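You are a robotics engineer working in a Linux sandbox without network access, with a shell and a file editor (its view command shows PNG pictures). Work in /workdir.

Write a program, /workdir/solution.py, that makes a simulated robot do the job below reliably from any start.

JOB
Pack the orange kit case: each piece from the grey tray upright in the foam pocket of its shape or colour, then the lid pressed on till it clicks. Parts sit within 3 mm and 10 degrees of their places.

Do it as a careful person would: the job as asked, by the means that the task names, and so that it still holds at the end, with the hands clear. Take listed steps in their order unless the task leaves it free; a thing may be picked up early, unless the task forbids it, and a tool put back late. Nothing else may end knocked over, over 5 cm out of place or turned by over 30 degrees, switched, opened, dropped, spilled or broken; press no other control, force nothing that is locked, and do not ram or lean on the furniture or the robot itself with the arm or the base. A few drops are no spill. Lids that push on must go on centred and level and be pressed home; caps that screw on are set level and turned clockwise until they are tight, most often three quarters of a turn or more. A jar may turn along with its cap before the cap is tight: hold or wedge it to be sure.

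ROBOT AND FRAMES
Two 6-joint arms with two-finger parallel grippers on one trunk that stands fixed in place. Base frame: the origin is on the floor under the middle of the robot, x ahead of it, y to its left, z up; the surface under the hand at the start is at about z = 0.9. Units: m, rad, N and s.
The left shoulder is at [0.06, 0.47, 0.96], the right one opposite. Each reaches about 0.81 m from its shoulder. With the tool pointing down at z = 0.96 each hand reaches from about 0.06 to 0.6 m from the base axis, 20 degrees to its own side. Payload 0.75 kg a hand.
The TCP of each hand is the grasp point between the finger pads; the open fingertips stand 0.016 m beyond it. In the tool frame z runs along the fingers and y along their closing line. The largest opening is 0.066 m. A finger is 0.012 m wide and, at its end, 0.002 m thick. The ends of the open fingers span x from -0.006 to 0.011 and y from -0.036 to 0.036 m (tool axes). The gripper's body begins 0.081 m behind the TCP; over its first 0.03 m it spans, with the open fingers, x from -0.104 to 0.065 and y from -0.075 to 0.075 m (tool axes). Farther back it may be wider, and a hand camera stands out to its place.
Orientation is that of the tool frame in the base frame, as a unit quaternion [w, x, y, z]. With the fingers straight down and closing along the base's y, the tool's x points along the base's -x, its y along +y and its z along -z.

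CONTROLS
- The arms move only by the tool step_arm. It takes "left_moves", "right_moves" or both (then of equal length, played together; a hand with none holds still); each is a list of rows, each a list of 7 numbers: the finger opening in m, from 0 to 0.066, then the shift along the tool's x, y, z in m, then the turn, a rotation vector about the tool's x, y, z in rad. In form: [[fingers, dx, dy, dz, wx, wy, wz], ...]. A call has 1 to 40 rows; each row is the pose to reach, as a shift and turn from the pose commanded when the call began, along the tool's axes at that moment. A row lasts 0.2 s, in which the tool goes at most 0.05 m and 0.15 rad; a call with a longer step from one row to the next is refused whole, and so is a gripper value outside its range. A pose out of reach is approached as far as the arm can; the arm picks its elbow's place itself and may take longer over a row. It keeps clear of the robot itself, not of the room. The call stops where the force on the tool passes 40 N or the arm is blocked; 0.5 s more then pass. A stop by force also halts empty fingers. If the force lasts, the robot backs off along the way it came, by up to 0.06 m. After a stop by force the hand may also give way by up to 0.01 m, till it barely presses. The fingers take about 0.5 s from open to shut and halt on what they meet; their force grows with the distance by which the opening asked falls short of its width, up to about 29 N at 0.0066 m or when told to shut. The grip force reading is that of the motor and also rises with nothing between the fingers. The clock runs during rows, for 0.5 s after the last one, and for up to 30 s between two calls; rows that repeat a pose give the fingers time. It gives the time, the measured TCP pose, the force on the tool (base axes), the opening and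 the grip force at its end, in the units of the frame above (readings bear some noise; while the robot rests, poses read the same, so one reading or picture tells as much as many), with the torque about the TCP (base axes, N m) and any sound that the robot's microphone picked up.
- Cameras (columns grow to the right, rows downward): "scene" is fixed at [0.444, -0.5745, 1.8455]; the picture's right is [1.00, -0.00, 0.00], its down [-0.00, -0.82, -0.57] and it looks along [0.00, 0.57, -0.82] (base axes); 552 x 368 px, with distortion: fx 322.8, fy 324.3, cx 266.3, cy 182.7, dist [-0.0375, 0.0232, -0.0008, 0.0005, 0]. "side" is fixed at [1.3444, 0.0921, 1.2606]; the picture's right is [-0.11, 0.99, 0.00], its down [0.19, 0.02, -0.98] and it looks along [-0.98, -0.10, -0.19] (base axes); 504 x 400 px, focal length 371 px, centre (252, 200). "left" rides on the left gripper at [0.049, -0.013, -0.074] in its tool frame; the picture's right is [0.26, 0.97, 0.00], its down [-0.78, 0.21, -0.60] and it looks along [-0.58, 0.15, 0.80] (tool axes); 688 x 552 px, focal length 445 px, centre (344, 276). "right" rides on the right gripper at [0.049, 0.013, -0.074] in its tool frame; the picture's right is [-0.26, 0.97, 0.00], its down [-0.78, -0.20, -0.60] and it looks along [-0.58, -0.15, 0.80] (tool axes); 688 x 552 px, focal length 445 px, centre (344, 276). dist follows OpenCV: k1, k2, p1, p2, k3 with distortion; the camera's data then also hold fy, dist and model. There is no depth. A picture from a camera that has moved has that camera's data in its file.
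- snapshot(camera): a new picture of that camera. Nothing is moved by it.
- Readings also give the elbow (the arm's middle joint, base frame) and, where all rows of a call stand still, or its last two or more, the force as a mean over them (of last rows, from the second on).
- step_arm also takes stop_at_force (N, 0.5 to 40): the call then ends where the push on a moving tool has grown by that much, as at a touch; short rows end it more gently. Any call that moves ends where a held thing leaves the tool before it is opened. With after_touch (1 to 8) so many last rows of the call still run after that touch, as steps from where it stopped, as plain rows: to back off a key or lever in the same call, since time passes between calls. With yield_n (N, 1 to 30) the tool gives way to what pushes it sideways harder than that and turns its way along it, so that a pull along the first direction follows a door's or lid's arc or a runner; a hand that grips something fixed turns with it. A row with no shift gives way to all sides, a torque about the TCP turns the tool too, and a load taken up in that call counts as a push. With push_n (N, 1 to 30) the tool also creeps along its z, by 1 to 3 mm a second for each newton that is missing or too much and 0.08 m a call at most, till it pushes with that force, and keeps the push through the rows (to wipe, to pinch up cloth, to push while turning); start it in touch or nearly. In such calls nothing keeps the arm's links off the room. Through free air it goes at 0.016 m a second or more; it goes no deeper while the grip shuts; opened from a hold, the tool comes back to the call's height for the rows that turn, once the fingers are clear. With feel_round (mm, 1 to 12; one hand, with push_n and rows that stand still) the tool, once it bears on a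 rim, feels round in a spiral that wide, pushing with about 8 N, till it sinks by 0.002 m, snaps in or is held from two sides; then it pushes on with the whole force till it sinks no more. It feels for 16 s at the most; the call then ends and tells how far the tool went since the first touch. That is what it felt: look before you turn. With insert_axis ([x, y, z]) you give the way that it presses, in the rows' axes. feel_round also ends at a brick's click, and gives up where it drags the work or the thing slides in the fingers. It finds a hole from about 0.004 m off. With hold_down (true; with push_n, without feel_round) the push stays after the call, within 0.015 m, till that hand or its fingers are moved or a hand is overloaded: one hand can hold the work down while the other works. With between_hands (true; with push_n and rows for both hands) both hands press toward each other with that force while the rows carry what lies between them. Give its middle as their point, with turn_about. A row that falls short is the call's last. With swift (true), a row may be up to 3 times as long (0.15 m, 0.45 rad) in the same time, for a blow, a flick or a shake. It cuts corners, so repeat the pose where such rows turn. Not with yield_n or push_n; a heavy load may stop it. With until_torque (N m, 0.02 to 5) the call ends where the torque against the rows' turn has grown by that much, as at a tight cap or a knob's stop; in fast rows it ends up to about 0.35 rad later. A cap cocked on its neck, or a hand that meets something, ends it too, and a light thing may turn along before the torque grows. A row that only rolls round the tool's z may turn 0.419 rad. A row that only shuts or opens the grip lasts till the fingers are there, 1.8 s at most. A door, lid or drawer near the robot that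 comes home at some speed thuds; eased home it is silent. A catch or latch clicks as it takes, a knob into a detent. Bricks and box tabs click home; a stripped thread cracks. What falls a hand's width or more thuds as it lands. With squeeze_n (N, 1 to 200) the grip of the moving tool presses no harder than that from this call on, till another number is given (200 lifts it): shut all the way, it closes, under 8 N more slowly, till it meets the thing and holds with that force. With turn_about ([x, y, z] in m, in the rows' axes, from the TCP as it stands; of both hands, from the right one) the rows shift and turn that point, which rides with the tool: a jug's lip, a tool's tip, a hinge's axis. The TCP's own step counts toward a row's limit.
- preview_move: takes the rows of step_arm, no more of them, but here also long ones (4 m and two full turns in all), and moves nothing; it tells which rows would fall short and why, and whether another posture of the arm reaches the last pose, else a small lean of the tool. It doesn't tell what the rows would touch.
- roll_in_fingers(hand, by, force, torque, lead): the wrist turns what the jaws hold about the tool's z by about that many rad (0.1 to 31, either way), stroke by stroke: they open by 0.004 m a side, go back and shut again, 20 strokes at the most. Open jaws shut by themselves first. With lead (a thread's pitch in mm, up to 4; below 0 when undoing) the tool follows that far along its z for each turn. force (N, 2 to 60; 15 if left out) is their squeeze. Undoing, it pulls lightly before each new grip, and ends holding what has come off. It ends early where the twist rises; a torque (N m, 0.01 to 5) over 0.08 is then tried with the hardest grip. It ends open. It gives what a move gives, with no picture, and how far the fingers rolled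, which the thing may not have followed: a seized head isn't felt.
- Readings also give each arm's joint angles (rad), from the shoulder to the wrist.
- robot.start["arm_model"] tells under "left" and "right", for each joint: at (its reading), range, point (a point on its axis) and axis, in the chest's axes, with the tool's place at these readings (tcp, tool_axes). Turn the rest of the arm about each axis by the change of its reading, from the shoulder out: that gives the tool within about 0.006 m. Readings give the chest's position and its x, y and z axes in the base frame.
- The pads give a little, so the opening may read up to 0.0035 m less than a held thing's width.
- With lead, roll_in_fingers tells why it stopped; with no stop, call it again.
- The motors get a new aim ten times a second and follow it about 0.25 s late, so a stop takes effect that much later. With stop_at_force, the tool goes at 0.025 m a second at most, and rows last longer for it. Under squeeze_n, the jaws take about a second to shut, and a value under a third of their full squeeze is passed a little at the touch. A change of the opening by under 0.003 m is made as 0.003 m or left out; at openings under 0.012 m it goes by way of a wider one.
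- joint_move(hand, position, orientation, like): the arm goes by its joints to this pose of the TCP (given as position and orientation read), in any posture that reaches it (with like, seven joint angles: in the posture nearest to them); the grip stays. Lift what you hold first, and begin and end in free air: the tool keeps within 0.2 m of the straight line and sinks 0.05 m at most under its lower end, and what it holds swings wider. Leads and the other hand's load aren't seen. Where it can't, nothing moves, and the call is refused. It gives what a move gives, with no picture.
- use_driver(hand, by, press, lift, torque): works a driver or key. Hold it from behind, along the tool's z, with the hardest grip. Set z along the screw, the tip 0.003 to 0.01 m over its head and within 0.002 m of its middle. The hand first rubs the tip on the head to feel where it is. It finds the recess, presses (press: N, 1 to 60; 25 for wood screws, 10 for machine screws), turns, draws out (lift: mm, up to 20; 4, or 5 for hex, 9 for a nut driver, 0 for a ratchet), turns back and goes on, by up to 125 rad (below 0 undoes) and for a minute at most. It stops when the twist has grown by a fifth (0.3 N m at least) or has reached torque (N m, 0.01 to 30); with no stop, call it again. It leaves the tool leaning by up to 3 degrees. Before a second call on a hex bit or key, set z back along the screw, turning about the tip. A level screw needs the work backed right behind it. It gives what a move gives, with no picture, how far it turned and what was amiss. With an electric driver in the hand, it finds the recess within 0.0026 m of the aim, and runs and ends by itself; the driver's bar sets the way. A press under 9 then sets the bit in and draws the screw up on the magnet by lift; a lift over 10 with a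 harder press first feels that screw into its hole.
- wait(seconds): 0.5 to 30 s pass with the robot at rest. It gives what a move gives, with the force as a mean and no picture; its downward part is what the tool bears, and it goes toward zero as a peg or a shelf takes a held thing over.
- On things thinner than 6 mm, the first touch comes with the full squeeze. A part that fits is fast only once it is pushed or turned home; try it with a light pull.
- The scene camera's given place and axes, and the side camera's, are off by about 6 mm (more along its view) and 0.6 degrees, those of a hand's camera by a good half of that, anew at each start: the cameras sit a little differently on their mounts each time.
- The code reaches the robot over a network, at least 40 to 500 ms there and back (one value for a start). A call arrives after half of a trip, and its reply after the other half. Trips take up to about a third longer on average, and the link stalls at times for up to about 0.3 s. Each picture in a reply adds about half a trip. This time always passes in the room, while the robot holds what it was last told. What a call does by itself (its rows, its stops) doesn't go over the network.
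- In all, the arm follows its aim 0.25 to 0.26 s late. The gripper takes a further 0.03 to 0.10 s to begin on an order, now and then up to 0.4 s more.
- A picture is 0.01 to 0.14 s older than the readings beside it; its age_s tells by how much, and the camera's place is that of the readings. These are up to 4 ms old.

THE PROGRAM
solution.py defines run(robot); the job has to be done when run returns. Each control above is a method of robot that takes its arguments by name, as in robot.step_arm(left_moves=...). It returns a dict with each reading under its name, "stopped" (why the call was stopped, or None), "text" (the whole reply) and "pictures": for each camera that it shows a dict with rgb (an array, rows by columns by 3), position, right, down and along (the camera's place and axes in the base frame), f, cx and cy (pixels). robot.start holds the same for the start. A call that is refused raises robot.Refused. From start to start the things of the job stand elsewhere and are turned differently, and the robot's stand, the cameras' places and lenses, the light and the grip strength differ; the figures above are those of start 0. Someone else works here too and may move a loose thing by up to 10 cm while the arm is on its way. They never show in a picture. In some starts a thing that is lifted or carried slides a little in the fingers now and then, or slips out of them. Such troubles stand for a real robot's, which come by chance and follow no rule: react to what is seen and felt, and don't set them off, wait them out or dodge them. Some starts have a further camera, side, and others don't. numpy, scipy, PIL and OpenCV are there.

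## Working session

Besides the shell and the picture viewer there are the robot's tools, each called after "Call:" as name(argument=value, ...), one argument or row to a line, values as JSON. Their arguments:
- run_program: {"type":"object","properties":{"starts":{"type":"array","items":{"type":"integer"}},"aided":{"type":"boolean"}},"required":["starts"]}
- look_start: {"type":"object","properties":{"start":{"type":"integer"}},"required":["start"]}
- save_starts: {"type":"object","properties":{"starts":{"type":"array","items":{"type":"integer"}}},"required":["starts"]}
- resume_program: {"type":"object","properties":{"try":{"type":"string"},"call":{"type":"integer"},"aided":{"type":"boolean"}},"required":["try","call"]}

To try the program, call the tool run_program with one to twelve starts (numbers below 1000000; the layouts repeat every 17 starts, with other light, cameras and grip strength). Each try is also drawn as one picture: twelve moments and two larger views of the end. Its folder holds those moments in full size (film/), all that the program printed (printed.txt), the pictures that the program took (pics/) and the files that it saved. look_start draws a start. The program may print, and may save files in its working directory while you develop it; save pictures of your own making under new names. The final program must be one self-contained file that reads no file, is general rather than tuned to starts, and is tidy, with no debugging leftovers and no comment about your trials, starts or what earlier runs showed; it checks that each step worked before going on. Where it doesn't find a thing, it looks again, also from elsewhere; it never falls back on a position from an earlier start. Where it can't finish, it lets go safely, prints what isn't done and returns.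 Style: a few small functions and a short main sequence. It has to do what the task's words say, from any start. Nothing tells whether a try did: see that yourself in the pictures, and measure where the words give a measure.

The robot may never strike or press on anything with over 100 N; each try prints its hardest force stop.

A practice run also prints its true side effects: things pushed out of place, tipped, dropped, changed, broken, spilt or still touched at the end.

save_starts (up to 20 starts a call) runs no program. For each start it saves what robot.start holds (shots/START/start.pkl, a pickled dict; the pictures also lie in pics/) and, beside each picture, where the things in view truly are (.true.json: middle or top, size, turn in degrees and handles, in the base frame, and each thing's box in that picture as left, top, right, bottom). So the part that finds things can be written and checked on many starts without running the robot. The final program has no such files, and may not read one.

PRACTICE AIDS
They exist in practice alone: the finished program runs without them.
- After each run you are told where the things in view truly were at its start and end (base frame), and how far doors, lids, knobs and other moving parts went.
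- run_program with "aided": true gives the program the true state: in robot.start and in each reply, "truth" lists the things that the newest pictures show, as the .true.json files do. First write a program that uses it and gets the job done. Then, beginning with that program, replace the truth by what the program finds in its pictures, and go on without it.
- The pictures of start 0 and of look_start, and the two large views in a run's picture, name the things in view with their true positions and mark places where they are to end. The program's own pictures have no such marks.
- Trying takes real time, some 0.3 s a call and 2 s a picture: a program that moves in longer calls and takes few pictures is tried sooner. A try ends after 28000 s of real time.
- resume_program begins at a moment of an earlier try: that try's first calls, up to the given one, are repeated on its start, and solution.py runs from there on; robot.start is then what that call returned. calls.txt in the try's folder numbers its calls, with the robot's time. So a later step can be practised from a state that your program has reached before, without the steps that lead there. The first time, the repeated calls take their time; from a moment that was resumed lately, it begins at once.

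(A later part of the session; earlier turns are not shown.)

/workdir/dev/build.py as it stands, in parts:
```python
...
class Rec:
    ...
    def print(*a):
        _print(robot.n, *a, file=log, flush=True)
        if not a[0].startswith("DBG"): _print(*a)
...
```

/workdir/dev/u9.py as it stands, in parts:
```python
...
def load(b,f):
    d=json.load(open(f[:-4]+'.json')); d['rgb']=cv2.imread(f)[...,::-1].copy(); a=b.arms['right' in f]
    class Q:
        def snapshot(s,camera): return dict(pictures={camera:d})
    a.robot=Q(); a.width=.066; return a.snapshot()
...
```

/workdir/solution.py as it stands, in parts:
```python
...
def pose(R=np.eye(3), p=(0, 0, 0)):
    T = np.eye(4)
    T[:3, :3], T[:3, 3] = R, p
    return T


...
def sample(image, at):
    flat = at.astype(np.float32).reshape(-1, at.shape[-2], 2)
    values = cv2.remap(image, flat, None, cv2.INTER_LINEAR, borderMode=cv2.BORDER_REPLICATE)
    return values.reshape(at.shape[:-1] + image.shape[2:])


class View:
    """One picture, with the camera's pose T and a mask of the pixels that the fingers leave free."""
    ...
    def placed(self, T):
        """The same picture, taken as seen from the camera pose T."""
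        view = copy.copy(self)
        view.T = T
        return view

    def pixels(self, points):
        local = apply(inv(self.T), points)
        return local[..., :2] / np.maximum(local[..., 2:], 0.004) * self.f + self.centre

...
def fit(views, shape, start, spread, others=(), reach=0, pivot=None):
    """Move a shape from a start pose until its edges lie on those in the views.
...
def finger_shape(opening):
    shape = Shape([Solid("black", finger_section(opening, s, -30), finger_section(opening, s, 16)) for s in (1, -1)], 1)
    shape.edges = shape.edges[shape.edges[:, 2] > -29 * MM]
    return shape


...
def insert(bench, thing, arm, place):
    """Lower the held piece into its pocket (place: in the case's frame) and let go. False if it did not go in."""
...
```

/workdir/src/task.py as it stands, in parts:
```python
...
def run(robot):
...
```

```bash
cd /workdir; cat > /tmp/slips.py <<'E'
import sys,glob,os,cv2,numpy as np
# template: median of pictures known to show shut, empty fingers
def grey(f): 
    g=cv2.resize(cv2.imread(f),(172,138),interpolation=cv2.INTER_AREA).astype(np.float32)
    return g
sys.path.insert(0,'/workdir')
import solution as S, json
def mount(side):
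    s=1 if side=='left' else -1
    axes=np.c_[[0.26*s,0.97,0],[-0.78,0.205*s,-0.60],[-0.58,0.15*s,0.80]]
    return S.pose(S.Rotation.from_matrix(axes).as_matrix(),[0.049,-0.013*s,-0.074])
shut=S.finger_shape(0.0005)
def score(f):
    side='left' if 'left' in f else 'right'
    j=json.load(open(f[:-3]+'json')); j['rgb']=cv2.imread(f)[...,::-1].copy()
    v=S.View(j).placed(mount(side))
    # share of dark pixels in the strip between the fingers' roots, which only shut fingers fill
    pts=np.array([(x,y,z) for x in (8,12) for y in (-2,0,2) for z in range(-40,-20,3)])*1e-3
    px=v.pixels(pts); ok=(px[:,1]<548)
    val=S.sample(v.blurred[1],px[None])[0].max(1)
    m=S.fit([v],shut,S.pose(),[1e-4]*3+[0.003]*3,reach=30)
    return m.quality,np.percentile(val,90)
for d in sys.argv[1:]:
    r=[(score(f),os.path.basename(f)[:-4]) for f in sorted(glob.glob(d+'/pics/*.png')) if 'left' in f or 'right' in f]
    r.sort(reverse=True)
    print(os.path.basename(d),' '.join(f'{n}:{q:.2f}/{v:.0f}' for (q,v),n in r[:7]),flush=True)
E
time python /tmp/slips.py runs/042_start92 runs/042_start95 runs/042_start100 runs/042_start101 runs/042_start102
```

```text
042_start92 081_left:0.42/54 333_left:0.39/52 178_left:0.29/267 182_left:0.28/266 226_right:0.25/197 228_right:0.24/181 402_left:0.23/261
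042_start95 264_left:0.45/20 137_left:0.43/19 360_left:0.43/23 115_left:0.42/22 064_left:0.31/232 239_left:0.27/245 154_left:0.27/194
042_start100 320_left:0.33/24 239_right:0.27/189 357_left:0.26/227 219_left:0.25/127 388_left:0.25/203 147_left:0.24/188 222_left:0.24/133
042_start101 086_left:0.40/38 434_left:0.25/200 210_left:0.22/250 181_right:0.21/220 315_right:0.21/231 346_left:0.20/271 323_right:0.19/215
042_start102 375_right:0.35/181 379_right:0.29/107 405_right:0.26/159 152_right:0.24/199 235_left:0.23/194 176_left:0.22/204 328_left:0.21/226
real	0m37.208s
user	0m32.994s
sys	0m4.413s
```

```bash
cd /workdir; python /tmp/slips.py runs/043_start*; ls /workdir/__pycache__ 2>/dev/null
```

```text
043_start104 231_right:0.29/177 259_right:0.28/218 406_left:0.27/199 346_left:0.27/179 377_left:0.22/257 287_left:0.21/128 134_right:0.21/98
043_start105 220_right:0.27/245 390_left:0.26/179 352_right:0.26/198 197_left:0.25/194 192_left:0.25/181 317_left:0.25/251 291_left:0.24/224
043_start106 147_left:0.29/218 420_right:0.28/222 304_right:0.27/210 149_left:0.24/218 431_left:0.23/219 333_right:0.23/213 025_right:0.23/213
043_start107 188_left:0.29/174 336_left:0.24/210 198_left:0.23/143 193_left:0.22/176 274_right:0.22/256 325_left:0.22/170 278_right:0.22/129
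043_start108 222_left:0.30/233 359_left:0.27/174 327_left:0.27/239 226_left:0.26/236 249_right:0.25/186 042_left:0.25/223 302_left:0.24/248
043_start109 387_left:0.28/159 033_left:0.26/132 331_left:0.25/261 255_right:0.24/224 345_left:0.24/219 035_left:0.23/206 359_left:0.22/207
043_start110 236_right:0.33/116 208_left:0.31/121 212_left:0.30/111 017_right:0.29/202 348_right:0.28/228 350_left:0.27/185 317_left:0.25/234
043_start111 221_left:0.30/204 245_right:0.28/150 217_left:0.28/184 271_right:0.25/235 319_left:0.25/190 348_right:0.24/29 125_left:0.23/210
043_start112 258_left:0.27/92 302_left:0.27/252 277_left:0.27/213 209_left:0.27/161 242_left:0.27/146 250_left:0.26/101 175_left:0.26/242
043_start113 312_left:0.43/49 327_left:0.42/46 137_left:0.36/238 139_left:0.35/210 341_left:0.34/188 366_left:0.32/243 431_left:0.32/183
043_start114 322_left:0.47/13 231_left:0.31/238 392_left:0.27/237 337_left:0.25/259 362_left:0.25/243 424_left:0.25/244 233_left:0.25/146
043_start115 242_left:0.31/157 314_left:0.29/211 212_left:0.28/248 092_left:0.26/240 343_left:0.26/192 216_left:0.25/216 232_left:0.25/151
mont.cpython-313.pyc
```

```bash
cd /workdir; python - <<'E'
import cv2,glob,numpy as np,os
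def seq(run,key,before=2,after=2):
    fs=[f for f in sorted(glob.glob(f'runs/{run}/pics/*.png')) if 'left' in f or 'right' in f]
    i=[k for k,f in enumerate(fs) if key in f][0]
    row=[]
    for f in fs[i-before:i+after+1]:
        im=cv2.resize(cv2.imread(f),(320,256),interpolation=cv2.INTER_AREA)
        cv2.putText(im,run[-3:]+' '+os.path.basename(f)[:-4],(4,16),0,0.5,(0,255,255),2); row.append(im)
    while len(row)<before+after+1: row.append(np.zeros_like(row[0]))
    return np.hstack(row)
cv2.imwrite('v/a.png',np.vstack([seq('043_start113','312_left'),seq('043_start113','327_left'),seq('043_start114','322_left'),seq('043_start111','348_right')]))
E
```

```text
(no output)
```

View /workdir/v/a.png

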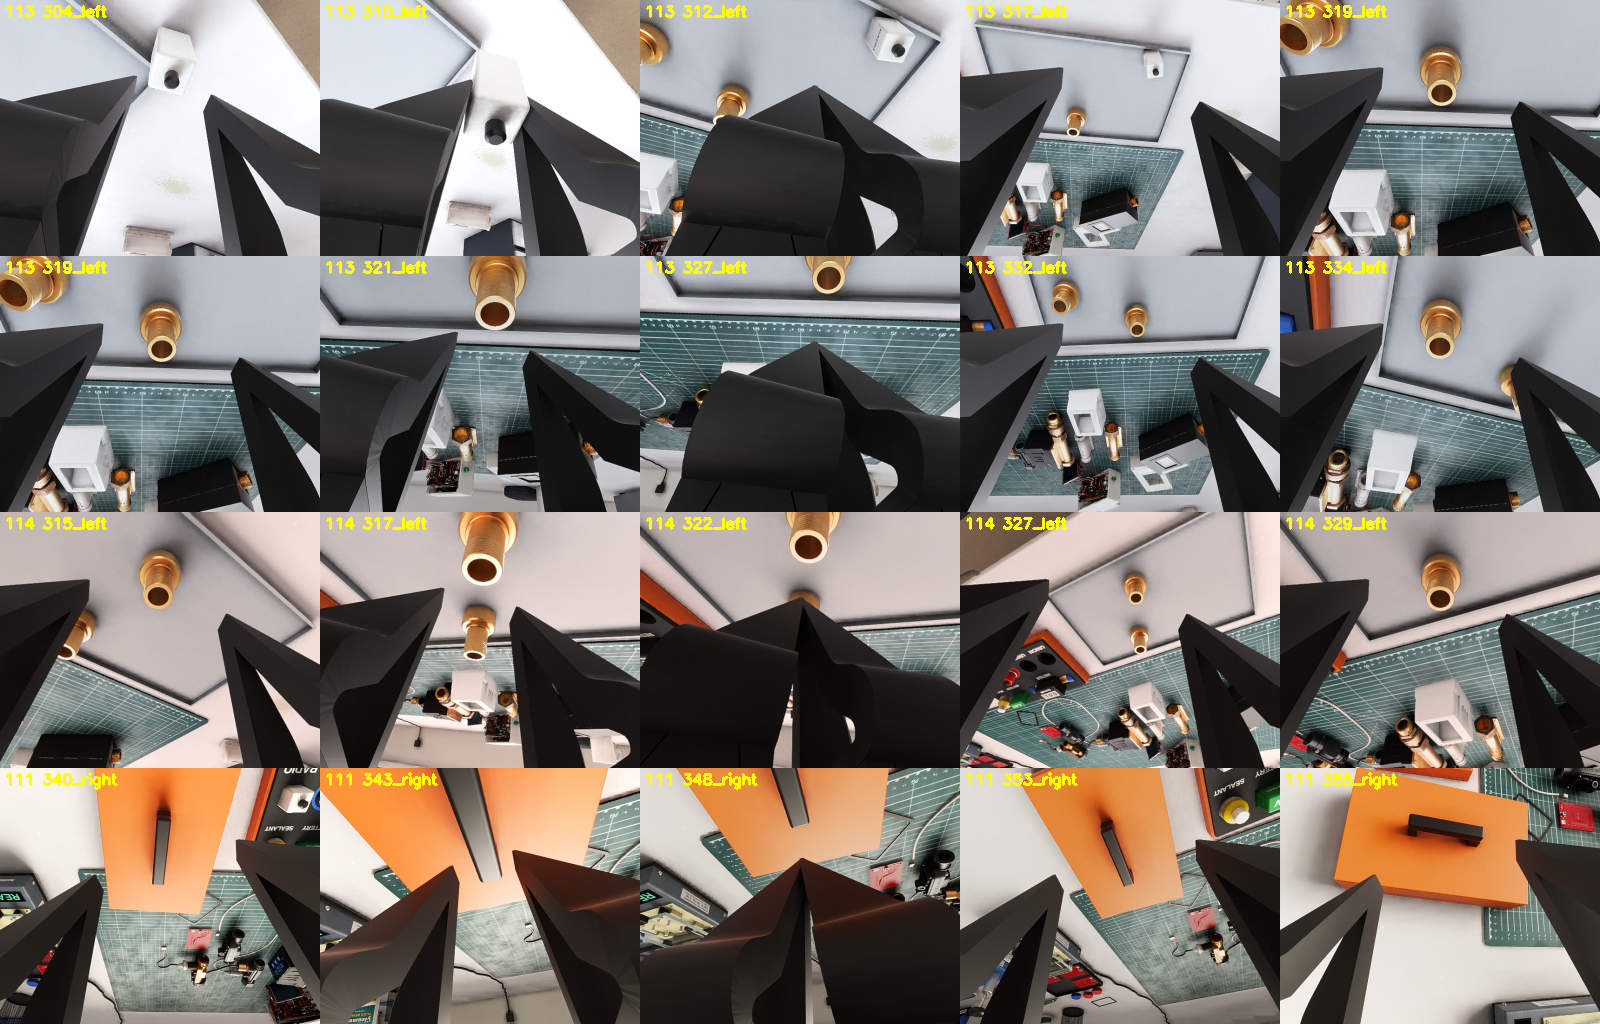

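```bash
cd /workdir; python - <<'E'
import re
src=open('/tmp/slips.py').read().split('for d in sys.argv')[0]
exec(src)
c=[]
for d in sorted(glob.glob('runs/043_start*')):
    for f in sorted(glob.glob(d+'/pics/*.png')):
        if 'left' in f or 'right' in f:
            q,v=score(f)
            if v<85: c.append((q,v,f))
print(len(c))
c.sort(reverse=True)
ims=[]
for q,v,f in c[:120]:
    im=cv2.resize(cv2.imread(f),(140,112),interpolation=cv2.INTER_AREA)
    cv2.putText(im,f.split('/')[1][-3:]+' '+os.path.basename(f)[:5],(2,11),0,0.38,(0,255,255),1); ims.append(im)
while len(ims)%12: ims.append(np.zeros_like(ims[0]))
cv2.imwrite('v/a.png',np.vstack([np.hstack(ims[i:i+12]) for i in range(0,len(ims),12)]))
E
```

```text
33
```

View /workdir/v/a.png

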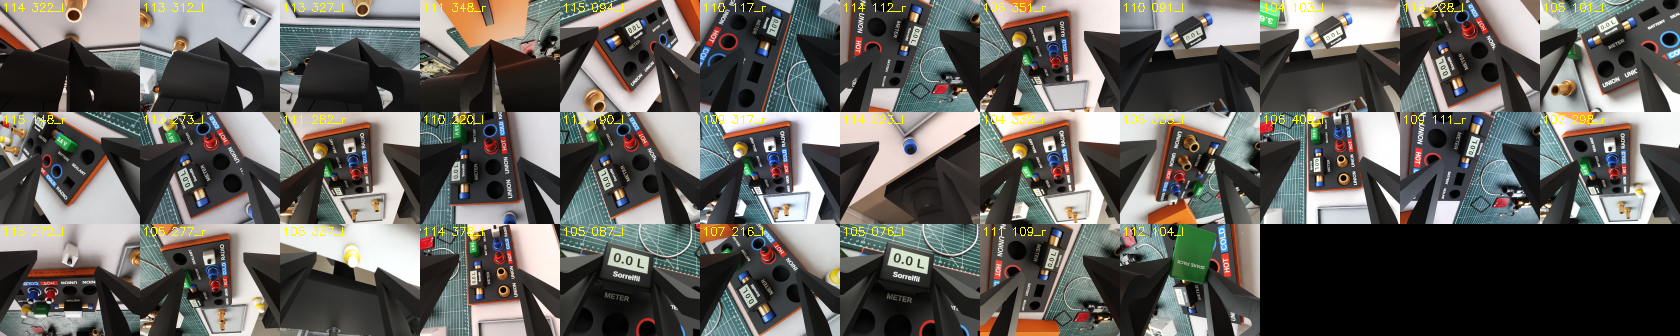

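```bash
cd /workdir; cmp solution.py runs/043_start115/solution.py && echo "identical to the tested file"; grep -c -i "dbg\|open(\|pickle\|truth" solution.py; grep -n "^import\|^from" solution.py; tail -16 solution.py
```

```text
identical to the tested file
0
7:import copy
8:import re
9:from collections import namedtuple
10:from contextlib import suppress
12:import cv2
13:import numpy as np
14:from numpy.linalg import inv, norm
15:from scipy.optimize import least_squares
16:from scipy.spatial.transform import Rotation
        arm.park()


def run(robot):
    bench = Bench(robot)
    for _ in range(3):
        try:
            if (bench.bare or prepare(bench)) and pack(bench):
                close(bench)
            break
        except Exception as error:
            print("Interrupted by", repr(error))
        finally:
            withdraw(bench)
    undone = [thing.kind.name for thing in bench.pieces + [bench.lid] if not thing.packed]
    print("Not in place: " + ", ".join(undone) if undone else "The case is packed and its lid has clicked shut.")
```

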